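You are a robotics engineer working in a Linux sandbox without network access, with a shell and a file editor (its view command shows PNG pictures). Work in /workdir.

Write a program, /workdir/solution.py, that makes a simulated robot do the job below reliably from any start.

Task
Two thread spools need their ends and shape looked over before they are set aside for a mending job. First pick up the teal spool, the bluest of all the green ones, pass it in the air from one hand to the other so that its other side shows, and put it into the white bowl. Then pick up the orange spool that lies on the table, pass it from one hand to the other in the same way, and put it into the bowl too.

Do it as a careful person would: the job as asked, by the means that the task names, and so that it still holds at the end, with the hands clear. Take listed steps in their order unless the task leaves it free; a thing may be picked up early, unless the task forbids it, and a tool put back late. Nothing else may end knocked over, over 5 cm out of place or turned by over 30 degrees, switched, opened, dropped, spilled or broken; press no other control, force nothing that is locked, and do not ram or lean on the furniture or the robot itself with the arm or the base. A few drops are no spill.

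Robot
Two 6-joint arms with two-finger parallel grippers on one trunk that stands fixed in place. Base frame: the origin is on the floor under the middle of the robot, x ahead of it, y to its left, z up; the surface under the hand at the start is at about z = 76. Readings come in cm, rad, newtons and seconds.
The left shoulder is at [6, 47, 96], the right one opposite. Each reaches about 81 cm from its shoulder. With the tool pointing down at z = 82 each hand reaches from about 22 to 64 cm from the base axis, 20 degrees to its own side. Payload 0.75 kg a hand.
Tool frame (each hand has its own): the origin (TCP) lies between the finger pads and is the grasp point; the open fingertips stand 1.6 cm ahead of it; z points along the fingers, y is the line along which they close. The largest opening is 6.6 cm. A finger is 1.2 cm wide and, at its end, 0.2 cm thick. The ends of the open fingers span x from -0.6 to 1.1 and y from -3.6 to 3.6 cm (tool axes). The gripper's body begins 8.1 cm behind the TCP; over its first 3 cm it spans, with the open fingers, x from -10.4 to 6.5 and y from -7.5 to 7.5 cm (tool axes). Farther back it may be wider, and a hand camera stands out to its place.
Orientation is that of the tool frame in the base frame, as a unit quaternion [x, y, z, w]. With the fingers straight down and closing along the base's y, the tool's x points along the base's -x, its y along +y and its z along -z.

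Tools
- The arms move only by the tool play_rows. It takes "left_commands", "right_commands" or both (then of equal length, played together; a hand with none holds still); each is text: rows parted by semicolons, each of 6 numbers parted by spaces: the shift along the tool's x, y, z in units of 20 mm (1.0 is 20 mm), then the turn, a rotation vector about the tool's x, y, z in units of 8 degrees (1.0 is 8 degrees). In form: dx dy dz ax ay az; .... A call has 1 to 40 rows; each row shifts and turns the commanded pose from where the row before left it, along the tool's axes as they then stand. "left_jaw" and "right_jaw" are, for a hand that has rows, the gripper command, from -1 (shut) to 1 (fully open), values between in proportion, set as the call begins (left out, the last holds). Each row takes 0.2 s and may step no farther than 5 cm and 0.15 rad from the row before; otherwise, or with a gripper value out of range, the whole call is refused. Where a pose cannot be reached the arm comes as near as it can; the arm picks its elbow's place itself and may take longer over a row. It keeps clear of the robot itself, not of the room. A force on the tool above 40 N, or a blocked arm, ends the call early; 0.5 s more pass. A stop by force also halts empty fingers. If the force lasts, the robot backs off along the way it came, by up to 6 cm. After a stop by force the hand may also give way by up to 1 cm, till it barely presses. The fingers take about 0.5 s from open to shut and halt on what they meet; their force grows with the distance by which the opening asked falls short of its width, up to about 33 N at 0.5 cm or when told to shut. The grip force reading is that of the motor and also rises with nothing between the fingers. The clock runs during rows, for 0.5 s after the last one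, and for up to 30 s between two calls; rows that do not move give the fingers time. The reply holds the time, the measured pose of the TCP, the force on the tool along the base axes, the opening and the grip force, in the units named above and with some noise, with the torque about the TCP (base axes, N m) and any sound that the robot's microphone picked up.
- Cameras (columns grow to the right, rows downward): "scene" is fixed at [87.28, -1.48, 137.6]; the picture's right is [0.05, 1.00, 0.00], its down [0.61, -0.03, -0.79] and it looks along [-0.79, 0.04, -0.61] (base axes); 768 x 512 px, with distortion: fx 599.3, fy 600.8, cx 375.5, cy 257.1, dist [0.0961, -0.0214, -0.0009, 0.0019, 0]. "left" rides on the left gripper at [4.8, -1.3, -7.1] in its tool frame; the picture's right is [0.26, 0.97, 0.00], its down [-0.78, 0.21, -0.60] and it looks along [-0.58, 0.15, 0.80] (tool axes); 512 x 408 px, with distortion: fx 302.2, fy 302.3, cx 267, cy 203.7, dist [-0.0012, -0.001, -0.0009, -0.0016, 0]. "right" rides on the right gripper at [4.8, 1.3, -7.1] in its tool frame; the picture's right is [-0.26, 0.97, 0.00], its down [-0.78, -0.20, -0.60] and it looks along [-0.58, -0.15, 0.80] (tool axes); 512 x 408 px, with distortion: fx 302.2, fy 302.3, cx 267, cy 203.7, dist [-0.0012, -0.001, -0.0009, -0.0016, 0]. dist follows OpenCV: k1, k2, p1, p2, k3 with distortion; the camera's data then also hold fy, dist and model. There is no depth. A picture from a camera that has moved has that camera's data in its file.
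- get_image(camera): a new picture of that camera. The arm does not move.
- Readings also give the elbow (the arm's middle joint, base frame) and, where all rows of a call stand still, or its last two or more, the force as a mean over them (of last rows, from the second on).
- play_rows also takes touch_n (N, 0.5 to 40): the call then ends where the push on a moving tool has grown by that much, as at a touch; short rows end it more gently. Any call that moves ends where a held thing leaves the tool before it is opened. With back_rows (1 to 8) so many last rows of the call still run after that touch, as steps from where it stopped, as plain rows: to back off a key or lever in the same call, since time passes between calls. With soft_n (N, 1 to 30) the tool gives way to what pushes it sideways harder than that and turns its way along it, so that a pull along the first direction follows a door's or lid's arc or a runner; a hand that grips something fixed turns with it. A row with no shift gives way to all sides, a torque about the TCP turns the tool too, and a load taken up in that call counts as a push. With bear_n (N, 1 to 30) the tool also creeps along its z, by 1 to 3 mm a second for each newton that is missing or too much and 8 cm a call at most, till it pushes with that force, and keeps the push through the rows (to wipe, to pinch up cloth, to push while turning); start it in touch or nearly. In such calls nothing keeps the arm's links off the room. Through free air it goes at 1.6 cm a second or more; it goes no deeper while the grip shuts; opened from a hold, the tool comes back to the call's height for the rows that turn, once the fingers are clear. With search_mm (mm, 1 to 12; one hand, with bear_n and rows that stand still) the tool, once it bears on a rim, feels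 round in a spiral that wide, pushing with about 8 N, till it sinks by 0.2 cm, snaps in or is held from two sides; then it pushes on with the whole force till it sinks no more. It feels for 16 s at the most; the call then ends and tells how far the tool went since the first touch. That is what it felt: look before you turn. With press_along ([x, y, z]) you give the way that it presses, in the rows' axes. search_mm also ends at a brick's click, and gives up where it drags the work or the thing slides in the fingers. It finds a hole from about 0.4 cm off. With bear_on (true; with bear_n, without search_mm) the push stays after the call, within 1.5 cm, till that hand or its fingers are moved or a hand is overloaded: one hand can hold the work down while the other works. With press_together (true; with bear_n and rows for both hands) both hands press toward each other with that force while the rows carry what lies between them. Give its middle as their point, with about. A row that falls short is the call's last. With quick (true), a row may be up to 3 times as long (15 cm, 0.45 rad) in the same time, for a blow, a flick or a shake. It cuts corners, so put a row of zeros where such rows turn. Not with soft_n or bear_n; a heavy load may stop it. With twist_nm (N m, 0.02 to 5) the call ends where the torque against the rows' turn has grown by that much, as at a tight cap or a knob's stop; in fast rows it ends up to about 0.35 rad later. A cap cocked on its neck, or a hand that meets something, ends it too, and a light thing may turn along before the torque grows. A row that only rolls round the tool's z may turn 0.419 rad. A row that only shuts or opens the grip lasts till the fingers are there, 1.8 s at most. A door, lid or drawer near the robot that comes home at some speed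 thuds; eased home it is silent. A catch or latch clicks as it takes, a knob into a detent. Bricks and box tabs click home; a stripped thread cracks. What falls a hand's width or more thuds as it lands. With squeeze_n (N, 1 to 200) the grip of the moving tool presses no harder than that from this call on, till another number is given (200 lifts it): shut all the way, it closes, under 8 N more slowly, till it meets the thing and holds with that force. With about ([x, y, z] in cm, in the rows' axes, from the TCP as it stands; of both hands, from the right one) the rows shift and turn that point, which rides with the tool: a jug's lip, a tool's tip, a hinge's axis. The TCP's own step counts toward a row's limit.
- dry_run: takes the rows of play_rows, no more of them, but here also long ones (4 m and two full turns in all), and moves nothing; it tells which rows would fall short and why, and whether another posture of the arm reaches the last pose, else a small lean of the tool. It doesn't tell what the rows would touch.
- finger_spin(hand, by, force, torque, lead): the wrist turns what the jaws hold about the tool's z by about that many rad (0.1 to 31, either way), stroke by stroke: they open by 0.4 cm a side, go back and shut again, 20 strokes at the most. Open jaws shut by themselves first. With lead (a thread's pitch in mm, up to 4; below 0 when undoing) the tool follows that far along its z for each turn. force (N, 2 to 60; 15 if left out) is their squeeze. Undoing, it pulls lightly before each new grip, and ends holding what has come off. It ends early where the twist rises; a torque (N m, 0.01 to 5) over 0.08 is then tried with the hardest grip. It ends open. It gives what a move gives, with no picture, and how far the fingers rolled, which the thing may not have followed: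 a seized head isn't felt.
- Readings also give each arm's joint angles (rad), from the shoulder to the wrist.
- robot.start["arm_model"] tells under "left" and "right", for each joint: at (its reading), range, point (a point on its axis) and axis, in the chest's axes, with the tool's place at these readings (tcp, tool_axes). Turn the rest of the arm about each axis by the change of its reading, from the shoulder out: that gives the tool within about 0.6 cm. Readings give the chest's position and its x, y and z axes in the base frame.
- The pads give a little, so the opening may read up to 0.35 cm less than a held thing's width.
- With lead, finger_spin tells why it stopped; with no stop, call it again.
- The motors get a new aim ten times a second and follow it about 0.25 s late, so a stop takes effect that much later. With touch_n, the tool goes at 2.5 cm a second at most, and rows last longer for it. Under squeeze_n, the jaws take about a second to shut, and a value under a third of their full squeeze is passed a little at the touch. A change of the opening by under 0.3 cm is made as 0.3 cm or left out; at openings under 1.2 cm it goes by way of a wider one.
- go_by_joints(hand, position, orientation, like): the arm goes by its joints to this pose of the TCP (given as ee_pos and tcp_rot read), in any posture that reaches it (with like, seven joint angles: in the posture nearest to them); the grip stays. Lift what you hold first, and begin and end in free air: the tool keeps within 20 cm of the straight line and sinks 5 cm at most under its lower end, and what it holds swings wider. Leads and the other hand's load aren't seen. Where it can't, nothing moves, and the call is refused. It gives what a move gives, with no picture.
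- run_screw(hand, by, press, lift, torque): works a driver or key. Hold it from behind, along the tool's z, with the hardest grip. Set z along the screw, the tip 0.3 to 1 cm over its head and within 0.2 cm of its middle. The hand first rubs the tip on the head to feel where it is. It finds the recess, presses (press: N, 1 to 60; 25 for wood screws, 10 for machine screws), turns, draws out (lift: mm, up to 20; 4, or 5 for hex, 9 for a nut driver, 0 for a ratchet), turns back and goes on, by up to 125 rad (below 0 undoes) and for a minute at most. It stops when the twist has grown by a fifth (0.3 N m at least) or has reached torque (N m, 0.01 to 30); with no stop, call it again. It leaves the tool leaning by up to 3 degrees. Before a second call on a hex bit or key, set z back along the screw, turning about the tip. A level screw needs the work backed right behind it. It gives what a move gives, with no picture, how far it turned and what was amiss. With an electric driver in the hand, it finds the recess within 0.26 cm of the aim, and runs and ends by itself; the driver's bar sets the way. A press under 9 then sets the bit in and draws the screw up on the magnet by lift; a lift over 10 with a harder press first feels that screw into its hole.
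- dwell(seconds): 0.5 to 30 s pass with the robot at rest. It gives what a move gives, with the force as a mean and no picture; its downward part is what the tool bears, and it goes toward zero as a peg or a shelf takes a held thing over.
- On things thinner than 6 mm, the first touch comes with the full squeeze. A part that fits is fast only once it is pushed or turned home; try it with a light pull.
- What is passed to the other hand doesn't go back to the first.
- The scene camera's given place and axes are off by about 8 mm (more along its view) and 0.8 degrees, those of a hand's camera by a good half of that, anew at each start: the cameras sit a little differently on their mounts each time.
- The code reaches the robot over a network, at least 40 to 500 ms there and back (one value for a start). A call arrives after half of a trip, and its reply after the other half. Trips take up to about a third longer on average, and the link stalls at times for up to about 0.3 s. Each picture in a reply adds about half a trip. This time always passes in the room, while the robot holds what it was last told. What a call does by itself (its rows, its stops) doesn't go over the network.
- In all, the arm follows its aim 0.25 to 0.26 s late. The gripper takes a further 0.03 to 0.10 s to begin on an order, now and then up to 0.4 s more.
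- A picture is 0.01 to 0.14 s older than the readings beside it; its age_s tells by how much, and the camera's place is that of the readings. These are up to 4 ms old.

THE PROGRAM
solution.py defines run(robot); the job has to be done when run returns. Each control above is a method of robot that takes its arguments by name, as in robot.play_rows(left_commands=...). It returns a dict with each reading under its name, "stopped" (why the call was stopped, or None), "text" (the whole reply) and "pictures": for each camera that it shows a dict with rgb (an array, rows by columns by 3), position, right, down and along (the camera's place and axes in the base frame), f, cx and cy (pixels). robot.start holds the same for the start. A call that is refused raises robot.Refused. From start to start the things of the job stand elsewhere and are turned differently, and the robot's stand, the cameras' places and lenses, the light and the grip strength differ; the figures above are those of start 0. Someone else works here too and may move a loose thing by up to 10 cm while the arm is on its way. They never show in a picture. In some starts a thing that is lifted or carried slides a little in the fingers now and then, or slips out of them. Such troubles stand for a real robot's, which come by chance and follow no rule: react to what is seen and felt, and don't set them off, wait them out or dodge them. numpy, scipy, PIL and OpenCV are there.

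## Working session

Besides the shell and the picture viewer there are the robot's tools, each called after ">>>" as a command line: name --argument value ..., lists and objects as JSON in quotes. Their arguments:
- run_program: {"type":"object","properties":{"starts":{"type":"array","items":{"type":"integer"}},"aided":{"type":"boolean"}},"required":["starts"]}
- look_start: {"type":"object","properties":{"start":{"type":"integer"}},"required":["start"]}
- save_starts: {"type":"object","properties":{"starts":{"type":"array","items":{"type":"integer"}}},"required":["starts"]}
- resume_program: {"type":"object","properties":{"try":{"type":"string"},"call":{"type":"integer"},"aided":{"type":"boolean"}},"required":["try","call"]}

Start 0 reads:
time_s: 0.0
left_ee_pos: [32.39, 14.32, 102.73]
left_tcp_rot: [0.001, 1.0, 0.005, -0.004]
left_wrist_force: [-0.2, 1.1, 0.4]
left_torque: [-0.02, -0.04, 0.03]
left_opening: 6.6
left_gripper_force: 0.1
left_joint angles: [0.892, 0.216, 0.0, 1.398, 0.0, 1.539, 0.888]
left_elbow: [13.71, 37.4, 124.0]
right_ee_pos: [33.51, -11.31, 99.69]
right_tcp_rot: [-0.001, 1.0, -0.004, -0.004]
right_wrist_force: [0.3, 0.5, -1.2]
right_torque: [-0.03, -0.01, 0.01]
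right_opening: 6.6
right_gripper_force: 0.1
right_joint angles: [0.915, 0.333, 0.0, 1.33, 0.0, 1.491, 0.911]
right_elbow: [15.4, -34.8, 122.4]
chest position: [-0.01, 0.01, 96.0]
chest axes: [[1.0, 0.0, 0.0], [0.0, 1.0, 0.0], [0.0, 0.0, 1.0]]
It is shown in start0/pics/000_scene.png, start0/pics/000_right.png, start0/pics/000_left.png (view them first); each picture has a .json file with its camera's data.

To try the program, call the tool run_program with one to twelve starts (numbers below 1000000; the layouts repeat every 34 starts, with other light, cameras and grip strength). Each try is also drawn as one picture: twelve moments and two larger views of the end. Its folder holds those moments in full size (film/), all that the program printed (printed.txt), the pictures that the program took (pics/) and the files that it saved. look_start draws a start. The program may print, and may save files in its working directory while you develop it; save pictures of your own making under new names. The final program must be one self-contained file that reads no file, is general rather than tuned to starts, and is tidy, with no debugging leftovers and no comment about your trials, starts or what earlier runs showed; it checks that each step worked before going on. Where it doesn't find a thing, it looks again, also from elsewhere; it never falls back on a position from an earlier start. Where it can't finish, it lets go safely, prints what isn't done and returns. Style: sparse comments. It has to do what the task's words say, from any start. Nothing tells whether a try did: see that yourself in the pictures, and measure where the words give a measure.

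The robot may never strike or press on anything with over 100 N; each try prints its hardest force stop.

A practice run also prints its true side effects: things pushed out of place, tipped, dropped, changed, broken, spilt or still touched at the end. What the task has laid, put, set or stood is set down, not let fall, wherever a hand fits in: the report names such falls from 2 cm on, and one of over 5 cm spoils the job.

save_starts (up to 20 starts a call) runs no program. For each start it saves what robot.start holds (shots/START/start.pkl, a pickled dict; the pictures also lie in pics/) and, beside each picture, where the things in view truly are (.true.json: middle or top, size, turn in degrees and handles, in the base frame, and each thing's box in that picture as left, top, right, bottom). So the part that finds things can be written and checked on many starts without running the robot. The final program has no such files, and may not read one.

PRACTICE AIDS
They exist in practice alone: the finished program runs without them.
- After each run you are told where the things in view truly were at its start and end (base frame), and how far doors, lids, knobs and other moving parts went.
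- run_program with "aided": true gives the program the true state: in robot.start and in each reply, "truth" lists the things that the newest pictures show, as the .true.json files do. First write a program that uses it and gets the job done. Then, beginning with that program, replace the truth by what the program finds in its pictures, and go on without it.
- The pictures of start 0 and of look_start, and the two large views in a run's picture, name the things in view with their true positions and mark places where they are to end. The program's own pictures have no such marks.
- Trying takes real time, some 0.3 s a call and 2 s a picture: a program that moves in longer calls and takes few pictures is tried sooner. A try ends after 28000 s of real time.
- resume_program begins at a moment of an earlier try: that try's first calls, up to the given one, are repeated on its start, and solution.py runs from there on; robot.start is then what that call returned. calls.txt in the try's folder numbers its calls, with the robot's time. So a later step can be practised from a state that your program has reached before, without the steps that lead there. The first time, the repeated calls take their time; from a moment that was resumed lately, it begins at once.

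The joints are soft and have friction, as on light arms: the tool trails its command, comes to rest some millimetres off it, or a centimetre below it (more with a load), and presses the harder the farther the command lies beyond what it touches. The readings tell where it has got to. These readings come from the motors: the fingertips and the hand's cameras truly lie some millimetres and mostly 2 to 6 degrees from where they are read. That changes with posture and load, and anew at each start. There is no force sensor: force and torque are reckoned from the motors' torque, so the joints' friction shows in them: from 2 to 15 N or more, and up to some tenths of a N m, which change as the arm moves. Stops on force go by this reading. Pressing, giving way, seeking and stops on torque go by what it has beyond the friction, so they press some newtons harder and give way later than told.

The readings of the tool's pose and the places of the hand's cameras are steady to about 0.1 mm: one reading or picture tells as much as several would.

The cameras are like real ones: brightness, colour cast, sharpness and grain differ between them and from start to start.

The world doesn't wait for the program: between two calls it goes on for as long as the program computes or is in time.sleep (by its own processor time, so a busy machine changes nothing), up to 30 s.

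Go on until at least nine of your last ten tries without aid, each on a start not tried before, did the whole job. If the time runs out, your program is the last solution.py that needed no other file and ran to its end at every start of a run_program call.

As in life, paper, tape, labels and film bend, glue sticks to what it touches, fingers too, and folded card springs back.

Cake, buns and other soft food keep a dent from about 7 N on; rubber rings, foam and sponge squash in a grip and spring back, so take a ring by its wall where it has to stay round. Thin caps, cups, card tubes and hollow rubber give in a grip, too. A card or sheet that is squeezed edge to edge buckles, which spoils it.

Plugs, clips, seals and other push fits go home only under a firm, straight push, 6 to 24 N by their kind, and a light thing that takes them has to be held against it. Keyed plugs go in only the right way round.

```bash
cd /workdir; ls -laR . | head -50; cat start0/pics/*.json; nproc; python3 --version
```

```text
.:
total 16
drwxr-xr-x  4 agent agent 4096 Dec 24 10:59 .
drwxr-xr-x 22 root  root  4096 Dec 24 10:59 ..
drwxr-xr-x  2 agent agent 4096 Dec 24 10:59 pics
drwxr-xr-x  3 agent agent 4096 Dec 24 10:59 start0

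./pics:
total 8
drwxr-xr-x 2 agent agent 4096 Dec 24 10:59 .
drwxr-xr-x 4 agent agent 4096 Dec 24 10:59 ..

./start0:
total 12
drwxr-xr-x 3 agent agent 4096 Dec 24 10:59 .
drwxr-xr-x 4 agent agent 4096 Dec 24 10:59 ..
drwxr-xr-x 2 agent agent 4096 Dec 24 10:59 pics

./start0/pics:
total 1080
drwxr-xr-x 2 agent agent   4096 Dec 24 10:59 .
drwxr-xr-x 3 agent agent   4096 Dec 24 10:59 ..
-rw-r--r-- 1 agent agent    276 Jan  1  1970 000_left.json
-rw-r--r-- 1 agent agent 284593 Jan  1  1970 000_left.png
-rw-r--r-- 1 agent agent    275 Jan  1  1970 000_right.json
-rw-r--r-- 1 agent agent 312280 Jan  1  1970 000_right.png
-rw-r--r-- 1 agent agent    271 Jan  1  1970 000_scene.json
-rw-r--r-- 1 agent agent 481043 Jan  1  1970 000_scene.png
{"position": [27.57, 12.95, 109.74], "right": [-0.2541, 0.9671, 0.0127], "down": [0.7816, 0.1976, 0.5916], "along": [0.5696, 0.1603, -0.8062], "f": 302.2, "cx": 267.0, "cy": 203.7, "fy": 302.3, "dist": [-0.0012, -0.001, -0.0009, -0.0016, 0], "model": "radial", "age_s": 0.102}{"position": [28.88, -9.9, 106.72], "right": [0.254, 0.9672, -0.0112], "down": [0.7814, -0.1984, 0.5917], "along": [0.5701, -0.1591, -0.806], "f": 302.2, "cx": 267.0, "cy": 203.7, "fy": 302.3, "dist": [-0.0012, -0.001, -0.0009, -0.0016, 0], "model": "radial", "age_s": 0.108}{"position": [87.28, -1.48, 137.6], "right": [0.0508, 0.9987, 0.0], "down": [0.6136, -0.0312, -0.789], "along": [-0.788, 0.0401, -0.6144], "f": 599.3, "cx": 375.5, "cy": 257.1, "fy": 600.8, "dist": [0.0961, -0.0214, -0.0009, 0.0019, 0], "model": "radial", "age_s": 0.118}2
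Python 3.13.15
```

View /workdir/start0/pics/000_scene.png

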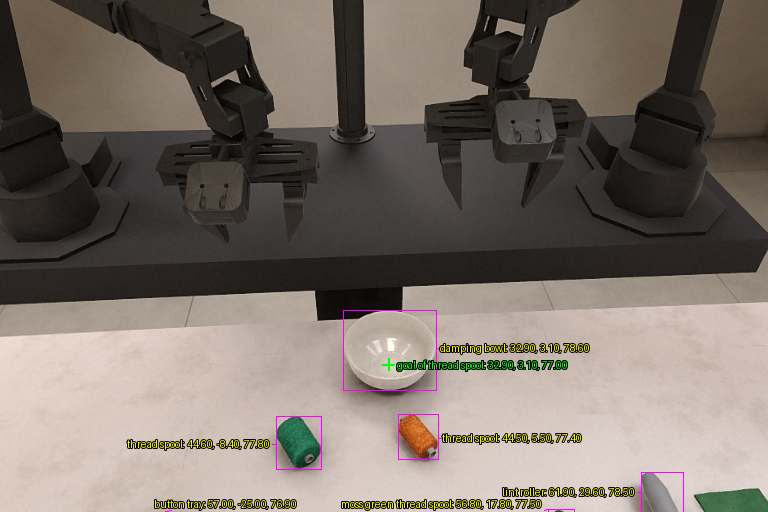

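View /workdir/start0/pics/000_right.png

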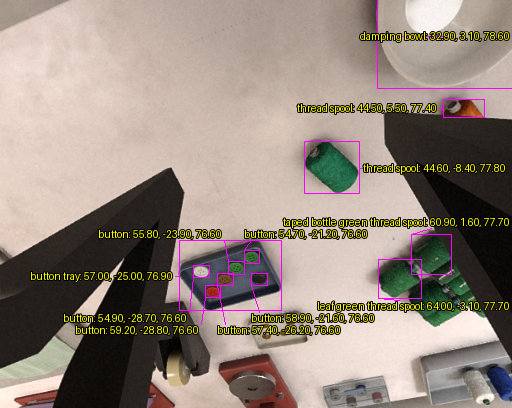

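View /workdir/start0/pics/000_left.png

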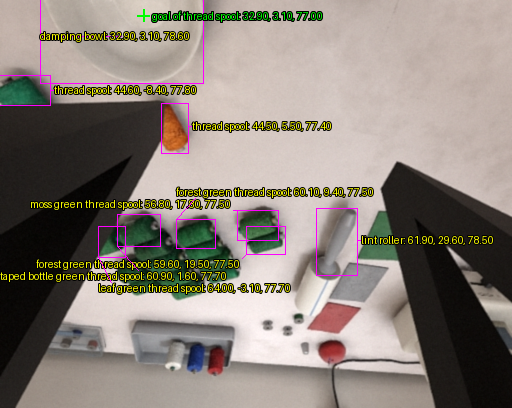

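>>> save_starts --starts '[0,1,2,3,4,5,6,7,8,9,10,11,12,13,14,15,16,17,18,19]'

```text
shots/0: start.pkl, pics/000_scene.true.json, pics/000_right.true.json, pics/000_left.true.json
shots/1: start.pkl, pics/000_scene.true.json, pics/000_right.true.json, pics/000_left.true.json
shots/2: start.pkl, pics/000_scene.true.json, pics/000_right.true.json, pics/000_left.true.json
shots/3: start.pkl, pics/000_scene.true.json, pics/000_right.true.json, pics/000_left.true.json
shots/4: start.pkl, pics/000_scene.true.json, pics/000_right.true.json, pics/000_left.true.json
shots/5: start.pkl, pics/000_scene.true.json, pics/000_right.true.json, pics/000_left.true.json
shots/6: start.pkl, pics/000_scene.true.json, pics/000_right.true.json, pics/000_left.true.json
shots/7: start.pkl, pics/000_scene.true.json, pics/000_right.true.json, pics/000_left.true.json
shots/8: start.pkl, pics/000_scene.true.json, pics/000_right.true.json, pics/000_left.true.json
shots/9: start.pkl, pics/000_scene.true.json, pics/000_right.true.json, pics/000_left.true.json
shots/10: start.pkl, pics/000_scene.true.json, pics/000_right.true.json, pics/000_left.true.json
shots/11: start.pkl, pics/000_scene.true.json, pics/000_right.true.json, pics/000_left.true.json
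shots/12: start.pkl, pics/000_scene.true.json, pics/000_right.true.json, pics/000_left.true.json
shots/13: start.pkl, pics/000_scene.true.json, pics/000_right.true.json, pics/000_left.true.json
shots/14: start.pkl, pics/000_scene.true.json, pics/000_right.true.json, pics/000_left.true.json
shots/15: start.pkl, pics/000_scene.true.json, pics/000_right.true.json, pics/000_left.true.json
shots/16: start.pkl, pics/000_scene.true.json, pics/000_right.true.json, pics/000_left.true.json
shots/17: start.pkl, pics/000_scene.true.json, pics/000_right.true.json, pics/000_left.true.json
shots/18: start.pkl, pics/000_scene.true.json, pics/000_right.true.json, pics/000_left.true.json
shots/19: start.pkl, pics/000_scene.true.json, pics/000_right.true.json, pics/000_left.true.json
```

>>> save_starts --starts '[20,21,22,23,24,25,26,27,28,29,30,31,32,33,34,35,36,37,38,39]'

```text
shots/20: start.pkl, pics/000_scene.true.json, pics/000_right.true.json, pics/000_left.true.json
shots/21: start.pkl, pics/000_scene.true.json, pics/000_right.true.json, pics/000_left.true.json
shots/22: start.pkl, pics/000_scene.true.json, pics/000_right.true.json, pics/000_left.true.json
shots/23: start.pkl, pics/000_scene.true.json, pics/000_right.true.json, pics/000_left.true.json
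shots/24: start.pkl, pics/000_scene.true.json, pics/000_right.true.json, pics/000_left.true.json
shots/25: start.pkl, pics/000_scene.true.json, pics/000_right.true.json, pics/000_left.true.json
shots/26: start.pkl, pics/000_scene.true.json, pics/000_right.true.json, pics/000_left.true.json
shots/27: start.pkl, pics/000_scene.true.json, pics/000_right.true.json, pics/000_left.true.json
shots/28: start.pkl, pics/000_scene.true.json, pics/000_right.true.json, pics/000_left.true.json
shots/29: start.pkl, pics/000_scene.true.json, pics/000_right.true.json, pics/000_left.true.json
shots/30: start.pkl, pics/000_scene.true.json, pics/000_right.true.json, pics/000_left.true.json
shots/31: start.pkl, pics/000_scene.true.json, pics/000_right.true.json, pics/000_left.true.json
shots/32: start.pkl, pics/000_scene.true.json, pics/000_right.true.json, pics/000_left.true.json
shots/33: start.pkl, pics/000_scene.true.json, pics/000_right.true.json, pics/000_left.true.json
shots/34: start.pkl, pics/000_scene.true.json, pics/000_right.true.json, pics/000_left.true.json
shots/35: start.pkl, pics/000_scene.true.json, pics/000_right.true.json, pics/000_left.true.json
shots/36: start.pkl, pics/000_scene.true.json, pics/000_right.true.json, pics/000_left.true.json
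shots/37: start.pkl, pics/000_scene.true.json, pics/000_right.true.json, pics/000_left.true.json
shots/38: start.pkl, pics/000_scene.true.json, pics/000_right.true.json, pics/000_left.true.json
shots/39: start.pkl, pics/000_scene.true.json, pics/000_right.true.json, pics/000_left.true.json
```

```bash
cd /workdir; ls -R shots/0; cat shots/0/pics/000_scene.true.json; echo; cat shots/0/pics/000_right.true.json; echo; python3 -c "
import pickle,pprint
d=pickle.load(open('shots/0/start.pkl','rb'))
for k,v in d.items():
    if k=='pictures':
        for c,p in v.items():
            print(c,{a:(b.shape if hasattr(b,'shape') else b) for a,b in p.items()})
    else:
        print(k); pprint.pprint(v,width=200)
"
```

```text
shots/0:
pics
start.pkl

shots/0/pics:
000_left.json
000_left.png
000_left.true.json
000_right.json
000_right.png
000_right.true.json
000_scene.json
000_scene.png
000_scene.true.json
{"time_s": 0.0, "things": [{"name": "thread spool", "centre": [44.6, -8.4, 77.8], "size": [3.5, 3.5, 5.6], "yaw": -60.0, "tilt": 90, "foot_top_z": [76.0, 79.5], "box": [276, 416, 321, 469]}, {"name": "damping bowl", "centre": [32.9, 3.1, 78.6], "size": [12.0, 11.7, 5.1], "yaw": -79.0, "tilt": 0, "foot_top_z": [76.0, 81.1], "box": [343, 310, 436, 390]}, {"name": "thread spool", "centre": [44.5, 5.5, 77.4], "size": [2.9, 2.9, 5.8], "yaw": -60.0, "tilt": 90, "foot_top_z": [76.0, 78.9], "box": [398, 414, 438, 459]}, {"name": "button", "centre": [54.7, -21.2, 76.6], "size": [2.2, 2.1, 0.4], "yaw": -90.0, "tilt": 0, "foot_top_z": [76.4, 76.8]}, {"name": "button", "centre": [55.8, -23.9, 76.6], "size": [2.2, 2.1, 0.4], "yaw": -40.0, "tilt": 0, "foot_top_z": [76.4, 76.8]}, {"name": "moss green thread spool", "centre": [56.8, 17.8, 77.5], "size": [3.1, 3.1, 5.8], "yaw": 34.0, "tilt": 90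, "foot_top_z": [76.0, 79.1], "box": [548, 509, 574, 518]}, {"name": "button tray", "centre": [57.0, -25.0, 76.9], "size": [12.0, 9.0, 1.8], "yaw": -87.0, "tilt": 0, "foot_top_z": [76.0, 77.8], "box": [154, 514, 188, 518]}, {"name": "button", "centre": [58.9, -21.6, 76.6], "size": [2.2, 2.1, 0.4], "yaw": 60.0, "tilt": 0, "foot_top_z": [76.4, 76.8]}, {"name": "button", "centre": [54.9, -28.7, 76.6], "size": [2.2, 2.1, 0.4], "yaw": 10.0, "tilt": 0, "foot_top_z": [76.4, 76.8]}, {"name": "button", "centre": [57.4, -26.2, 76.6], "size": [2.2, 2.1, 0.4], "yaw": 110.0, "tilt": 0, "foot_top_z": [76.4, 76.8]}, {"name": "forest green thread spool", "centre": [59.6, 19.5, 77.5], "size": [3.1, 3.1, 5.8], "yaw": 33.0, "tilt": 90, "foot_top_z": [76.0, 79.1]}, {"name": "forest green thread spool", "centre": [60.1, 9.4, 77.5], "size": [2.9, 2.9, 5.8], "yaw": 33.0, "tilt": 90, "foot_top_z": [76.0, 78.9]}, {"name": "taped bottle green thread spool", "centre": [60.9, 1.6, 77.7], "size": [3.4, 3.4, 5.6], "yaw": 34.0, "tilt": 90, "foot_top_z": [76.0, 79.4]}, {"name": "leaf green thread spool", "centre": [64.0, -3.1, 77.7], "size": [3.5, 3.5, 5.6], "yaw": 33.0, "tilt": 90, "foot_top_z": [76.0, 79.5]}, {"name": "button", "centre": [59.2, -28.8, 76.6], "size": [2.2, 2.1, 0.4], "yaw": 160.0, "tilt": 0, "foot_top_z": [76.4, 76.8]}, {"name": "lint roller", "centre": [61.9, 29.6, 78.5], "size": [21.4, 3.2, 3.2], "yaw": 1.0, "tilt": 0, "foot_top_z": [76.9, 80.1], "handles": [[56.2, 29.5, 78.5]], "box": [641, 472, 683, 521]}]}
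{"time_s": 0.0, "things": [{"name": "thread spool", "centre": [44.6, -8.4, 77.8], "size": [3.5, 3.5, 5.6], "yaw": -60.0, "tilt": 90, "foot_top_z": [76.0, 79.5], "box": [304, 141, 359, 193]}, {"name": "damping bowl", "centre": [32.9, 3.1, 78.6], "size": [12.0, 11.7, 5.1], "yaw": -79.0, "tilt": 0, "foot_top_z": [76.0, 81.1], "box": [377, -10, 532, 88]}, {"name": "thread spool", "centre": [44.5, 5.5, 77.4], "size": [2.9, 2.9, 5.8], "yaw": -60.0, "tilt": 90, "foot_top_z": [76.0, 78.9], "box": [443, 99, 484, 117]}, {"name": "button", "centre": [54.7, -21.2, 76.6], "size": [2.2, 2.1, 0.4], "yaw": -90.0, "tilt": 0, "foot_top_z": [76.4, 76.8], "box": [244, 250, 259, 263]}, {"name": "button", "centre": [55.8, -23.9, 76.6], "size": [2.2, 2.1, 0.4], "yaw": -40.0, "tilt": 0, "foot_top_z": [76.4, 76.8], "box": [228, 261, 244, 274]}, {"name": "moss green thread spool", "centre": [56.8, 17.8, 77.5], "size": [3.1, 3.1, 5.8], "yaw": 34.0, "tilt": 90, "foot_top_z": [76.0, 79.1]}, {"name": "button tray", "centre": [57.0, -25.0, 76.9], "size": [12.0, 9.0, 1.8], "yaw": -87.0, "tilt": 0, "foot_top_z": [76.0, 77.8], "box": [179, 240, 281, 310]}, {"name": "button", "centre": [58.9, -21.6, 76.6], "size": [2.2, 2.1, 0.4], "yaw": 60.0, "tilt": 0, "foot_top_z": [76.4, 76.8], "box": [251, 273, 267, 285]}, {"name": "button", "centre": [54.9, -28.7, 76.6], "size": [2.2, 2.1, 0.4], "yaw": 10.0, "tilt": 0, "foot_top_z": [76.4, 76.8], "box": [193, 265, 209, 277]}, {"name": "button", "centre": [57.4, -26.2, 76.6], "size": [2.2, 2.1, 0.4], "yaw": 110.0, "tilt": 0, "foot_top_z": [76.4, 76.8], "box": [217, 273, 233, 285]}, {"name": "forest green thread spool", "centre": [59.6, 19.5, 77.5], "size": [3.1, 3.1, 5.8], "yaw": 33.0, "tilt": 90, "foot_top_z": [76.0, 79.1]}, {"name": "forest green thread spool", "centre":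 [60.1, 9.4, 77.5], "size": [2.9, 2.9, 5.8], "yaw": 33.0, "tilt": 90, "foot_top_z": [76.0, 78.9]}, {"name": "taped bottle green thread spool", "centre": [60.9, 1.6, 77.7], "size": [3.4, 3.4, 5.6], "yaw": 34.0, "tilt": 90, "foot_top_z": [76.0, 79.4], "box": [411, 234, 451, 274]}, {"name": "leaf green thread spool", "centre": [64.0, -3.1, 77.7], "size": [3.5, 3.5, 5.6], "yaw": 33.0, "tilt": 90, "foot_top_z": [76.0, 79.5], "box": [378, 259, 421, 298]}, {"name": "button", "centre": [59.2, -28.8, 76.6], "size": [2.2, 2.1, 0.4], "yaw": 160.0, "tilt": 0, "foot_top_z": [76.4, 76.8], "box": [205, 285, 220, 297]}, {"name": "lint roller", "centre": [61.9, 29.6, 78.5], "size": [21.4, 3.2, 3.2], "yaw": 1.0, "tilt": 0, "foot_top_z": [76.9, 80.1], "handles": [[56.2, 29.5, 78.5]]}]}
stopped
None
text
('time_s: 0.0\n'
 'left_ee_pos: [32.39, 14.32, 102.73]\n'
 'left_tcp_rot: [0.001, 1.0, 0.005, -0.004]\n'
 'left_wrist_force: [-0.2, 1.1, 0.4]\n'
 'left_torque: [-0.02, -0.04, 0.03]\n'
 'left_opening: 6.6\n'
 'left_gripper_force: 0.1\n'
 'left_joint angles: [0.892, 0.216, 0.0, 1.398, 0.0, 1.539, 0.888]\n'
 'left_elbow: [13.71, 37.4, 124.0]\n'
 'right_ee_pos: [33.51, -11.31, 99.69]\n'
 'right_tcp_rot: [-0.001, 1.0, -0.004, -0.004]\n'
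 'right_wrist_force: [0.3, 0.5, -1.2]\n'
 'right_torque: [-0.03, -0.01, 0.01]\n'
 'right_opening: 6.6\n'
 'right_gripper_force: 0.1\n'
 'right_joint angles: [0.915, 0.333, 0.0, 1.33, 0.0, 1.491, 0.911]\n'
 'right_elbow: [15.4, -34.8, 122.4]\n'
 'chest position: [-0.01, 0.01, 96.0]\n'
 'chest axes: [[1.0, 0.0, 0.0], [0.0, 1.0, 0.0], [0.0, 0.0, 1.0]]')
time_s
0.0
left_ee_pos
[32.39, 14.32, 102.73]
left_tcp_rot
[0.001, 1.0, 0.005, -0.004]
left_wrist_force
[-0.2, 1.1, 0.4]
left_torque
[-0.02, -0.04, 0.03]
left_opening
6.6
left_gripper_force
0.1
left_joint angles
[0.892, 0.216, 0.0, 1.398, 0.0, 1.539, 0.888]
left_elbow
[13.71, 37.4, 124.0]
right_ee_pos
[33.51, -11.31, 99.69]
right_tcp_rot
[-0.001, 1.0, -0.004, -0.004]
right_wrist_force
[0.3, 0.5, -1.2]
right_torque
[-0.03, -0.01, 0.01]
right_opening
6.6
right_gripper_force
0.1
right_joint angles
[0.915, 0.333, 0.0, 1.33, 0.0, 1.491, 0.911]
right_elbow
[15.4, -34.8, 122.4]
chest position
[-0.01, 0.01, 96.0]
chest axes
[[1.0, 0.0, 0.0], [0.0, 1.0, 0.0], [0.0, 0.0, 1.0]]
scene {'position': (3,), 'right': (3,), 'down': (3,), 'along': (3,), 'f': 599.3, 'cx': 375.5, 'cy': 257.1, 'fy': 600.8, 'dist': (5,), 'model': 'radial', 'age_s': 0.118, 'rgb': (512, 768, 3)}
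right {'position': (3,), 'right': (3,), 'down': (3,), 'along': (3,), 'f': 302.2, 'cx': 267.0, 'cy': 203.7, 'fy': 302.3, 'dist': (5,), 'model': 'radial', 'age_s': 0.108, 'rgb': (408, 512, 3)}
left {'position': (3,), 'right': (3,), 'down': (3,), 'along': (3,), 'f': 302.2, 'cx': 267.0, 'cy': 203.7, 'fy': 302.3, 'dist': (5,), 'model': 'radial', 'age_s': 0.102, 'rgb': (408, 512, 3)}
arm_model
{'left': {'at': [0.89134, 0.21729, 0.00017, 1.39749, 0.0, 1.54025, 0.88907],
          'axis': [[0.0, 0.0, -1.0], [0.7779, 0.6284, 0.0], [0.0, 0.0, 0.0], [0.7779, 0.6284, 0.0], [-0.6278, 0.7771, 0.044], [0.7779, 0.6284, 0.0001], [0.0084, -0.0105, 0.9999]],
          'point': [[6.0, 47.0, -4.8], [6.0, 47.0, 0.0], [6.0, 47.0, 0.0], [13.72, 37.45, 28.01], [26.27, 21.9, 27.13], [32.55, 14.13, 26.69], [32.46, 14.24, 16.22]],
          'range': [[-3.05433, 3.05433], [-1.81514, 1.22173], [0.0, 0.0], [0.03491, 3.10669], [-3.05433, 3.05433], [-1.8326, 2.19911], [-3.05433, 3.05433]],
          'slides': [False, False, False, False, False, False, False],
          'tcp': [32.39, 14.34, 6.72],
          'tool_axes': [[-1.0, 0.0014, 0.0076], [0.0014, 0.9999, 0.0105], [-0.0076, 0.0105, -0.9999]]},
 'right': {'at': [0.91385, 0.33283, 0.0, 1.33012, 0.00052, 1.49086, 0.91036],
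           'axis': [[0.0, 0.0, 1.0], [-0.7918, 0.6108, 0.0], [0.0, 0.0, 0.0], [-0.7918, 0.6108, 0.0], [0.6082, 0.7885, -0.0921], [-0.7918, 0.6108, 0.0006], [-0.0079, -0.0093, -0.9999]],
           'point': [[6.0, -47.0, -4.81], [6.0, -47.0, 0.0], [6.0, -47.0, 0.0], [15.42, -34.78, 26.41], [27.59, -19.01, 24.57], [33.67, -11.13, 23.65], [33.59, -11.23, 13.17]],
           'range': [[-3.05433, 3.05433], [-1.81514, 1.22173], [0.0, 0.0], [0.03491, 3.10669], [-3.05433, 3.05433], [-1.8326, 2.19911], [-3.05433, 3.05433]],
           'slides': [False, False, False, False, False, False, False],
           'tcp': [33.52, -11.31, 3.67],
           'tool_axes': [[-1.0, -0.0025, 0.0071], [-0.0026, 1.0, -0.0093], [-0.0071, -0.0093, -0.9999]]}}
```

```bash
cd /workdir; mkdir -p dev; cat > dev/overview.py <<'EOF'
import pickle, json, numpy as np, cv2
for s in range(40):
    d=pickle.load(open(f'shots/{s}/start.pkl','rb'))
    T={}
    for c in ['scene','left','right']:
        for t in json.load(open(f'shots/{s}/pics/000_{c}.true.json'))['things']:
            T[(t['name'],tuple(t['centre']))]=t
    print('== start',s,'L',d['left_ee_pos'],'R',d['right_ee_pos'],'cam',d['pictures']['scene']['position'], 'sh',d['arm_model']['left']['point'][1], d['chest position'])
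    for t in T.values():
        if t['name']=='button': continue
        print('    ',t['name'],t['centre'],t['size'],t['yaw'],t['tilt'],t['foot_top_z'])
for g in range(0,40,12):
    ims=[]
    for s in range(g,min(g+12,40)):
        d=pickle.load(open(f'shots/{s}/start.pkl','rb'))
        im=d['pictures']['scene']['rgb'][:,:,::-1].copy()
        cv2.putText(im,str(s),(10,40),0,1.3,(0,255,255),2)
        ims.append(cv2.resize(im,(576,384),interpolation=cv2.INTER_AREA))
    while len(ims)%3: ims.append(ims[0]*0)
    cv2.imwrite(f'dev/ov{g}.png',np.vstack([np.hstack(ims[i:i+3]) for i in range(0,len(ims),3)]))
EOF
python3 dev/overview.py > dev/overview.txt; head -150 dev/overview.txt
```

```text
== start 0 L [32.39, 14.32, 102.73] R [33.51, -11.31, 99.69] cam [ 87.28  -1.48 137.6 ] sh [6.0, 47.0, 0.0] [-0.01, 0.01, 96.0]
     thread spool [44.6, -8.4, 77.8] [3.5, 3.5, 5.6] -60.0 90 [76.0, 79.5]
     damping bowl [32.9, 3.1, 78.6] [12.0, 11.7, 5.1] -79.0 0 [76.0, 81.1]
     thread spool [44.5, 5.5, 77.4] [2.9, 2.9, 5.8] -60.0 90 [76.0, 78.9]
     moss green thread spool [56.8, 17.8, 77.5] [3.1, 3.1, 5.8] 34.0 90 [76.0, 79.1]
     button tray [57.0, -25.0, 76.9] [12.0, 9.0, 1.8] -87.0 0 [76.0, 77.8]
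     forest green thread spool [59.6, 19.5, 77.5] [3.1, 3.1, 5.8] 33.0 90 [76.0, 79.1]
     forest green thread spool [60.1, 9.4, 77.5] [2.9, 2.9, 5.8] 33.0 90 [76.0, 78.9]
     taped bottle green thread spool [60.9, 1.6, 77.7] [3.4, 3.4, 5.6] 34.0 90 [76.0, 79.4]
     leaf green thread spool [64.0, -3.1, 77.7] [3.5, 3.5, 5.6] 33.0 90 [76.0, 79.5]
     lint roller [61.9, 29.6, 78.5] [21.4, 3.2, 3.2] 1.0 0 [76.9, 80.1]
== start 1 L [32.94, 13.02, 99.71] R [37.81, -17.89, 99.65] cam [ 68.52 -33.38 149.31] sh [6.0, 47.0, 0.0] [-0.0, 0.01, 96.0]
     thread spool [49.6, -8.4, 77.8] [3.5, 3.5, 5.6] -60.0 90 [76.0, 79.5]
     damping bowl [35.8, 8.4, 78.6] [12.0, 11.7, 5.1] 59.0 0 [76.0, 81.1]
     thread spool [49.5, 5.5, 77.4] [2.9, 2.9, 5.8] -60.0 90 [76.0, 78.9]
     button tray [62.0, -25.0, 76.9] [12.0, 9.0, 1.8] -87.0 0 [76.0, 77.8]
     moss green thread spool [61.8, 17.8, 77.5] [3.1, 3.1, 5.8] 34.0 90 [76.0, 79.1]
     tailors chalk [60.2, -36.9, 76.3] [4.3, 4.0, 0.7] -70.0 0 [76.0, 76.7]
     forest green thread spool [64.6, 19.5, 77.5] [3.1, 3.1, 5.8] 33.0 90 [76.0, 79.1]
     forest green thread spool [65.1, 9.4, 77.5] [2.9, 2.9, 5.8] 33.0 90 [76.0, 78.9]
     taped bottle green thread spool [65.9, 1.6, 77.7] [3.4, 3.4, 5.6] 34.0 90 [76.0, 79.4]
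     leaf green thread spool [69.0, -3.1, 77.7] [3.5, 3.5, 5.6] 33.0 90 [76.0, 79.5]
== start 2 L [33.18, 12.43, 103.54] R [31.9, -15.47, 106.16] cam [ 81.57 -14.21 144.38] sh [6.0, 47.0, 0.0] [-0.0, -0.0, 95.98]
     thread spool [44.6, -13.4, 77.8] [3.5, 3.5, 5.6] -60.0 90 [76.0, 79.5]
     damping bowl [29.3, -4.1, 78.6] [12.0, 11.7, 5.1] -169.0 0 [76.0, 81.1]
     thread spool [44.5, 0.5, 77.4] [2.9, 2.9, 5.8] -60.0 90 [76.0, 78.9]
     moss green thread spool [56.8, 12.8, 77.5] [3.1, 3.1, 5.8] 34.0 90 [76.0, 79.1]
     forest green thread spool [59.6, 14.5, 77.5] [3.1, 3.1, 5.8] 33.0 90 [76.0, 79.1]
     lint roller [61.9, 24.6, 78.5] [21.4, 3.2, 3.2] 1.0 0 [76.9, 80.1]
     forest green thread spool [60.1, 4.4, 77.5] [2.9, 2.9, 5.8] 33.0 90 [76.0, 78.9]
     forest green thread spool [62.8, 5.8, 77.5] [3.1, 3.1, 5.9] 33.0 90 [76.0, 79.1]
     taped bottle green thread spool [60.9, -3.4, 77.7] [3.4, 3.4, 5.6] 34.0 90 [76.0, 79.4]
     button tray [57.0, -30.0, 76.9] [12.0, 9.0, 1.8] -87.0 0 [76.0, 77.8]
     taped forest green thread spool [65.4, 7.6, 77.6] [3.2, 3.2, 5.9] 33.0 90 [76.0, 79.2]
     felt patch [57.1, 33.5, 76.1] [7.2, 10.2, 0.3] -85.0 0 [76.0, 76.3]
== start 3 L [38.5, 25.59, 102.7] R [34.06, -9.71, 102.8] cam [-12.07  52.   140.54] sh [6.0, 47.0, 0.0] [-0.01, -0.01, 96.0]
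     thread spool [44.6, -3.4, 77.8] [3.5, 3.5, 5.6] -60.0 90 [76.0, 79.5]
     damping bowl [31.3, 9.4, 78.6] [12.0, 11.7, 5.1] 171.0 0 [76.0, 81.1]
     thread spool [44.5, 10.5, 77.4] [2.9, 2.9, 5.8] -60.0 90 [76.0, 78.9]
     moss green thread spool [56.8, 22.8, 77.5] [3.1, 3.1, 5.8] 34.0 90 [76.0, 79.1]
     forest green thread spool [59.6, 24.5, 77.5] [3.1, 3.1, 5.8] 33.0 90 [76.0, 79.1]
     lint roller [61.9, 34.6, 78.5] [21.4, 3.2, 3.2] 1.0 0 [76.9, 80.1]
     forest green thread spool [60.1, 14.4, 77.5] [2.9, 2.9, 5.8] 33.0 90 [76.0, 78.9]
     forest green thread spool [62.8, 15.8, 77.5] [3.1, 3.1, 5.9] 33.0 90 [76.0, 79.1]
     button tray [57.0, -20.0, 76.9] [12.0, 9.0, 1.8] -87.0 0 [76.0, 77.8]
     felt patch [57.1, 43.5, 76.1] [7.2, 10.2, 0.3] -85.0 0 [76.0, 76.3]
     taped forest green thread spool [65.4, 17.6, 77.6] [3.2, 3.2, 5.9] 33.0 90 [76.0, 79.2]
== start 4 L [32.39, 14.35, 102.93] R [31.0, -17.21, 109.04] cam [ 81.78   2.25 147.95] sh [6.0, 47.0, 0.0] [0.0, -0.0, 96.01]
     thread spool [49.6, -8.4, 77.8] [3.5, 3.5, 5.6] -60.0 90 [76.0, 79.5]
     damping bowl [36.3, 2.2, 78.6] [12.0, 11.7, 5.1] -135.0 0 [76.0, 81.1]
     thread spool [49.5, 5.5, 77.4] [2.9, 2.9, 5.8] -60.0 90 [76.0, 78.9]
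     moss green thread spool [61.8, 17.8, 77.5] [3.1, 3.1, 5.8] 34.0 90 [76.0, 79.1]
     forest green thread spool [64.6, 19.5, 77.5] [3.1, 3.1, 5.8] 33.0 90 [76.0, 79.1]
     forest green thread spool [65.1, 9.4, 77.5] [2.9, 2.9, 5.8] 33.0 90 [76.0, 78.9]
     lint roller [66.9, 29.6, 78.5] [21.4, 3.2, 3.2] 1.0 0 [76.9, 80.1]
     forest green thread spool [67.8, 10.8, 77.5] [3.1, 3.1, 5.9] 33.0 90 [76.0, 79.1]
     taped bottle green thread spool [65.9, 1.6, 77.7] [3.4, 3.4, 5.6] 34.0 90 [76.0, 79.4]
== start 5 L [34.84, 23.22, 103.77] R [33.82, -10.22, 99.63] cam [ 84.46  20.48 139.29] sh [6.0, 47.0, 0.0] [0.02, -0.0, 96.0]
     thread spool [44.6, -3.4, 77.8] [3.5, 3.5, 5.6] -60.0 90 [76.0, 79.5]
     damping bowl [31.3, 6.7, 78.6] [12.0, 11.7, 5.1] -133.0 0 [76.0, 81.1]
     thread spool [44.5, 10.5, 77.4] [2.9, 2.9, 5.8] -60.0 90 [76.0, 78.9]
     button tray [57.0, -20.0, 76.9] [12.0, 9.0, 1.8] -87.0 0 [76.0, 77.8]
     moss green thread spool [56.8, 22.8, 77.5] [3.1, 3.1, 5.8] 34.0 90 [76.0, 79.1]
     forest green thread spool [59.6, 24.5, 77.5] [3.1, 3.1, 5.8] 33.0 90 [76.0, 79.1]
     lint roller [61.9, 34.6, 78.5] [21.4, 3.2, 3.2] 1.0 0 [76.9, 80.1]
     forest green thread spool [60.1, 14.4, 77.5] [2.9, 2.9, 5.8] 33.0 90 [76.0, 78.9]
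     tailors chalk [55.2, -31.9, 76.3] [4.3, 4.0, 0.7] -70.0 0 [76.0, 76.7]
     taped bottle green thread spool [60.9, 6.6, 77.7] [3.4, 3.4, 5.6] 34.0 90 [76.0, 79.4]
== start 6 L [27.66, 8.78, 105.15] R [31.29, -16.64, 107.43] cam [ 84.37  16.43 147.18] sh [6.0, 47.0, 0.0] [0.01, 0.0, 96.0]
     thread spool [49.6, -13.4, 77.8] [3.5, 3.5, 5.6] -60.0 90 [76.0, 79.5]
     damping bowl [36.1, 9.1, 78.6] [12.0, 11.7, 5.1] 147.0 0 [76.0, 81.1]
     thread spool [49.5, 0.5, 77.4] [2.9, 2.9, 5.8] -60.0 90 [76.0, 78.9]
     moss green thread spool [61.8, 12.8, 77.5] [3.1, 3.1, 5.8] 34.0 90 [76.0, 79.1]
== start 7 L [33.44, 11.59, 99.6] R [36.26, -20.84, 106.01] cam [ -9.71 -32.66 155.95] sh [6.0, 47.0, 0.0] [0.0, 0.01, 96.01]
     thread spool [44.6, -18.4, 77.8] [3.5, 3.5, 5.6] -60.0 90 [76.0, 79.5]
     damping bowl [29.7, 3.5, 78.6] [12.0, 11.7, 5.1] 94.0 0 [76.0, 81.1]
     thread spool [44.5, -4.5, 77.4] [2.9, 2.9, 5.8] -60.0 90 [76.0, 78.9]
     moss green thread spool [56.8, 7.8, 77.5] [3.1, 3.1, 5.8] 34.0 90 [76.0, 79.1]
     forest green thread spool [59.6, 9.5, 77.5] [3.1, 3.1, 5.8] 33.0 90 [76.0, 79.1]
     lint roller [61.9, 19.6, 78.5] [21.4, 3.2, 3.2] 1.0 0 [76.9, 80.1]
     forest green thread spool [60.1, -0.6, 77.5] [2.9, 2.9, 5.8] 33.0 90 [76.0, 78.9]
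     felt patch [57.1, 28.5, 76.1] [7.2, 10.2, 0.3] -85.0 0 [76.0, 76.3]
     forest green thread spool [62.8, 0.8, 77.5] [3.1, 3.1, 5.9] 33.0 90 [76.0, 79.1]
     button tray [57.0, -35.0, 76.9] [12.0, 9.0, 1.8] -87.0 0 [76.0, 77.8]
     taped bottle green thread spool [60.9, -8.4, 77.7] [3.4, 3.4, 5.6] 34.0 90 [76.0, 79.4]
== start 8 L [32.43, 14.1, 103.56] R [34.13, -9.37, 104.58] cam [ 68.57 -34.08 144.83] sh [6.0, 47.0, 0.0] [-0.01, 0.01, 96.0]
     thread spool [44.6, -8.4, 77.8] [3.5, 3.5, 5.6] -60.0 90 [76.0, 79.5]
     damping bowl [29.7, 9.1, 78.6] [12.0, 11.7, 5.1] 101.0 0 [76.0, 81.1]
     thread spool [44.5, 5.5, 77.4] [2.9, 2.9, 5.8] -60.0 90 [76.0, 78.9]
     moss green thread spool [56.8, 17.8, 77.5] [3.1, 3.1, 5.8] 34.0 90 [76.0, 79.1]
     forest green thread spool [59.6, 19.5, 77.5] [3.1, 3.1, 5.8] 33.0 90 [76.0, 79.1]
     forest green thread spool [60.1, 9.4, 77.5] [2.9, 2.9, 5.8] 33.0 90 [76.0, 78.9]
     button tray [57.0, -25.0, 76.9] [12.0, 9.0, 1.8] -87.0 0 [76.0, 77.8]
     taped bottle green thread spool [60.9, 1.6, 77.7] [3.4, 3.4, 5.6] 34.0 90 [76.0, 79.4]
     lint roller [61.9, 29.6, 78.5] [21.4, 3.2, 3.2] 1.0 0 [76.9, 80.1]
     forest green thread spool [62.8, 10.8, 77.5] [3.1, 3.1, 5.9] 33.0 90 [76.0, 79.1]
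     leaf green thread spool [64.0, -3.1, 77.7] [3.5, 3.5, 5.6] 33.0 90 [76.0, 79.5]
== start 9 L [33.47, 11.52, 99.63] R [27.26, -9.91, 107.95] cam [ 84.58 -13.35 138.66] sh [6.0, 47.0, 0.0] [-0.0, 0.01, 96.0]
     thread spool [44.6, -8.4, 77.8] [3.5, 3.5, 5.6] -60.0 90 [76.0, 79.5]
     damping bowl [30.5, 5.9, 78.6] [12.0, 11.7, 5.1] 156.0 0 [76.0, 81.1]
     thread spool [44.5, 5.5, 77.4] [2.9, 2.9, 5.8] -60.0 90 [76.0, 78.9]
     moss green thread spool [56.8, 17.8, 77.5] [3.1, 3.1, 5.8] 34.0 90 [76.0, 79.1]
     forest green thread spool [60.1, 9.4, 77.5] [2.9, 2.9, 5.8] 33.0 90 [76.0, 78.9]
     forest green thread spool [59.6, 19.5, 77.5] [3.1, 3.1, 5.8] 33.0 90 [76.0, 79.1]
     taped bottle green thread spool [60.9, 1.6, 77.7] [3.4, 3.4, 5.6] 34.0 90 [76.0, 79.4]
     forest green thread spool [62.8, 10.8, 77.5] [3.1, 3.1, 5.9] 33.0 90 [76.0, 79.1]
     lint roller [61.9, 29.6, 78.5] [21.4, 3.2, 3.2] 1.0 0 [76.9, 80.1]
     taped bottle green thread spool [63.6, 3.6, 77.7] [3.4, 3.4, 5.5] 34.0 90 [76.0, 79.3]
     taped forest green thread spool [65.4, 12.6, 77.6] [3.2, 3.2, 5.9] 33.0 90 [76.0, 79.2]
     taped jade green thread spool [66.4, 5.6, 77.7] [3.4, 3.4, 5.5] 34.0 90 [76.0, 79.5]
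     leaf green thread spool [64.0, -3.1, 77.7] [3.5, 3.5, 5.6] 33.0 90 [76.0, 79.5]
     taped jade green thread spool [68.0, 14.2, 77.5] [3.0, 3.0, 5.9] 33.0 90 [76.0, 79.0]
     taped leaf green thread spool [69.7, 7.0, 77.7] [3.4, 3.4, 5.8] 34.0 90 [76.0, 79.4]
     felt patch [57.0, 38.5, 76.1] [7.2, 10.2, 0.3] -85.0 0 [76.0, 76.3]
== start 10 L [33.02, 12.85, 99.66] R [29.64, -19.33, 111.96] cam [ 75.55 -13.79 150.  ] sh [6.0, 47.0, 0.0] [0.02, -0.0, 96.02]
     thread spool [44.6, -13.4, 77.8] [3.5, 3.5, 5.6] -60.0 90 [76.0, 79.5]
     damping bowl [30.3, 0.9, 78.6] [12.0, 11.7, 5.1] 103.0 0 [76.0, 81.1]
     thread spool [44.5, 0.5, 77.4] [2.9, 2.9, 5.8] -60.0 90 [76.0, 78.9]
     moss green thread spool [56.8, 12.8, 77.5] [3.1, 3.1, 5.8] 34.0 90 [76.0, 79.1]
     forest green thread spool [59.6, 14.5, 77.5] [3.1, 3.1, 5.8] 33.0 90 [76.0, 79.1]
     lint roller [61.9, 24.6, 78.5] [21.4, 3.2, 3.2] 1.0 0 [76.9, 80.1]
     forest green thread spool [60.1, 4.4, 77.5] [2.9, 2.9, 5.8] 33.0 90 [76.0, 78.9]
     forest green thread spool [62.8, 5.8, 77.5] [3.1, 3.1, 5.9] 33.0 90 [76.0, 79.1]
     taped bottle green thread spool [60.9, -3.4, 77.7] [3.4, 3.4, 5.6] 34.0 90 [76.0, 79.4]
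     taped forest green thread spool [65.4, 7.6, 77.6] [3.2, 3.2, 5.9] 33.0 90 [76.0, 79.2]
     felt patch [57.1, 33.5, 76.1] [7.2, 10.2, 0.3] -85.0 0 [76.0, 76.3]
     taped bottle green thread spool [63.6, -1.4, 77.7] [3.4, 3.4, 5.5] 34.0 90 [76.0, 79.3]
     taped jade green thread spool [68.0, 9.2, 77.5] [3.0, 3.0, 5.9] 33.0 90 [76.0, 79.0]
     taped jade green thread spool [66.4, 0.6, 77.7] [3.4, 3.4, 5.5] 34.0 90 [76.0, 79.5]Traceback (most recent call last):
  File "/workdir/dev/overview.py", line 11, in <module>
    print('    ',t['name'],t['centre'],t['size'],t['yaw'],t['tilt'],t['foot_top_z'])
                                       ~^^^^^^^^
KeyError: 'size'
```

View /workdir/dev/ov0.png

```text
The path /workdir/dev/ov0.png does not exist. Please provide a valid path.
```

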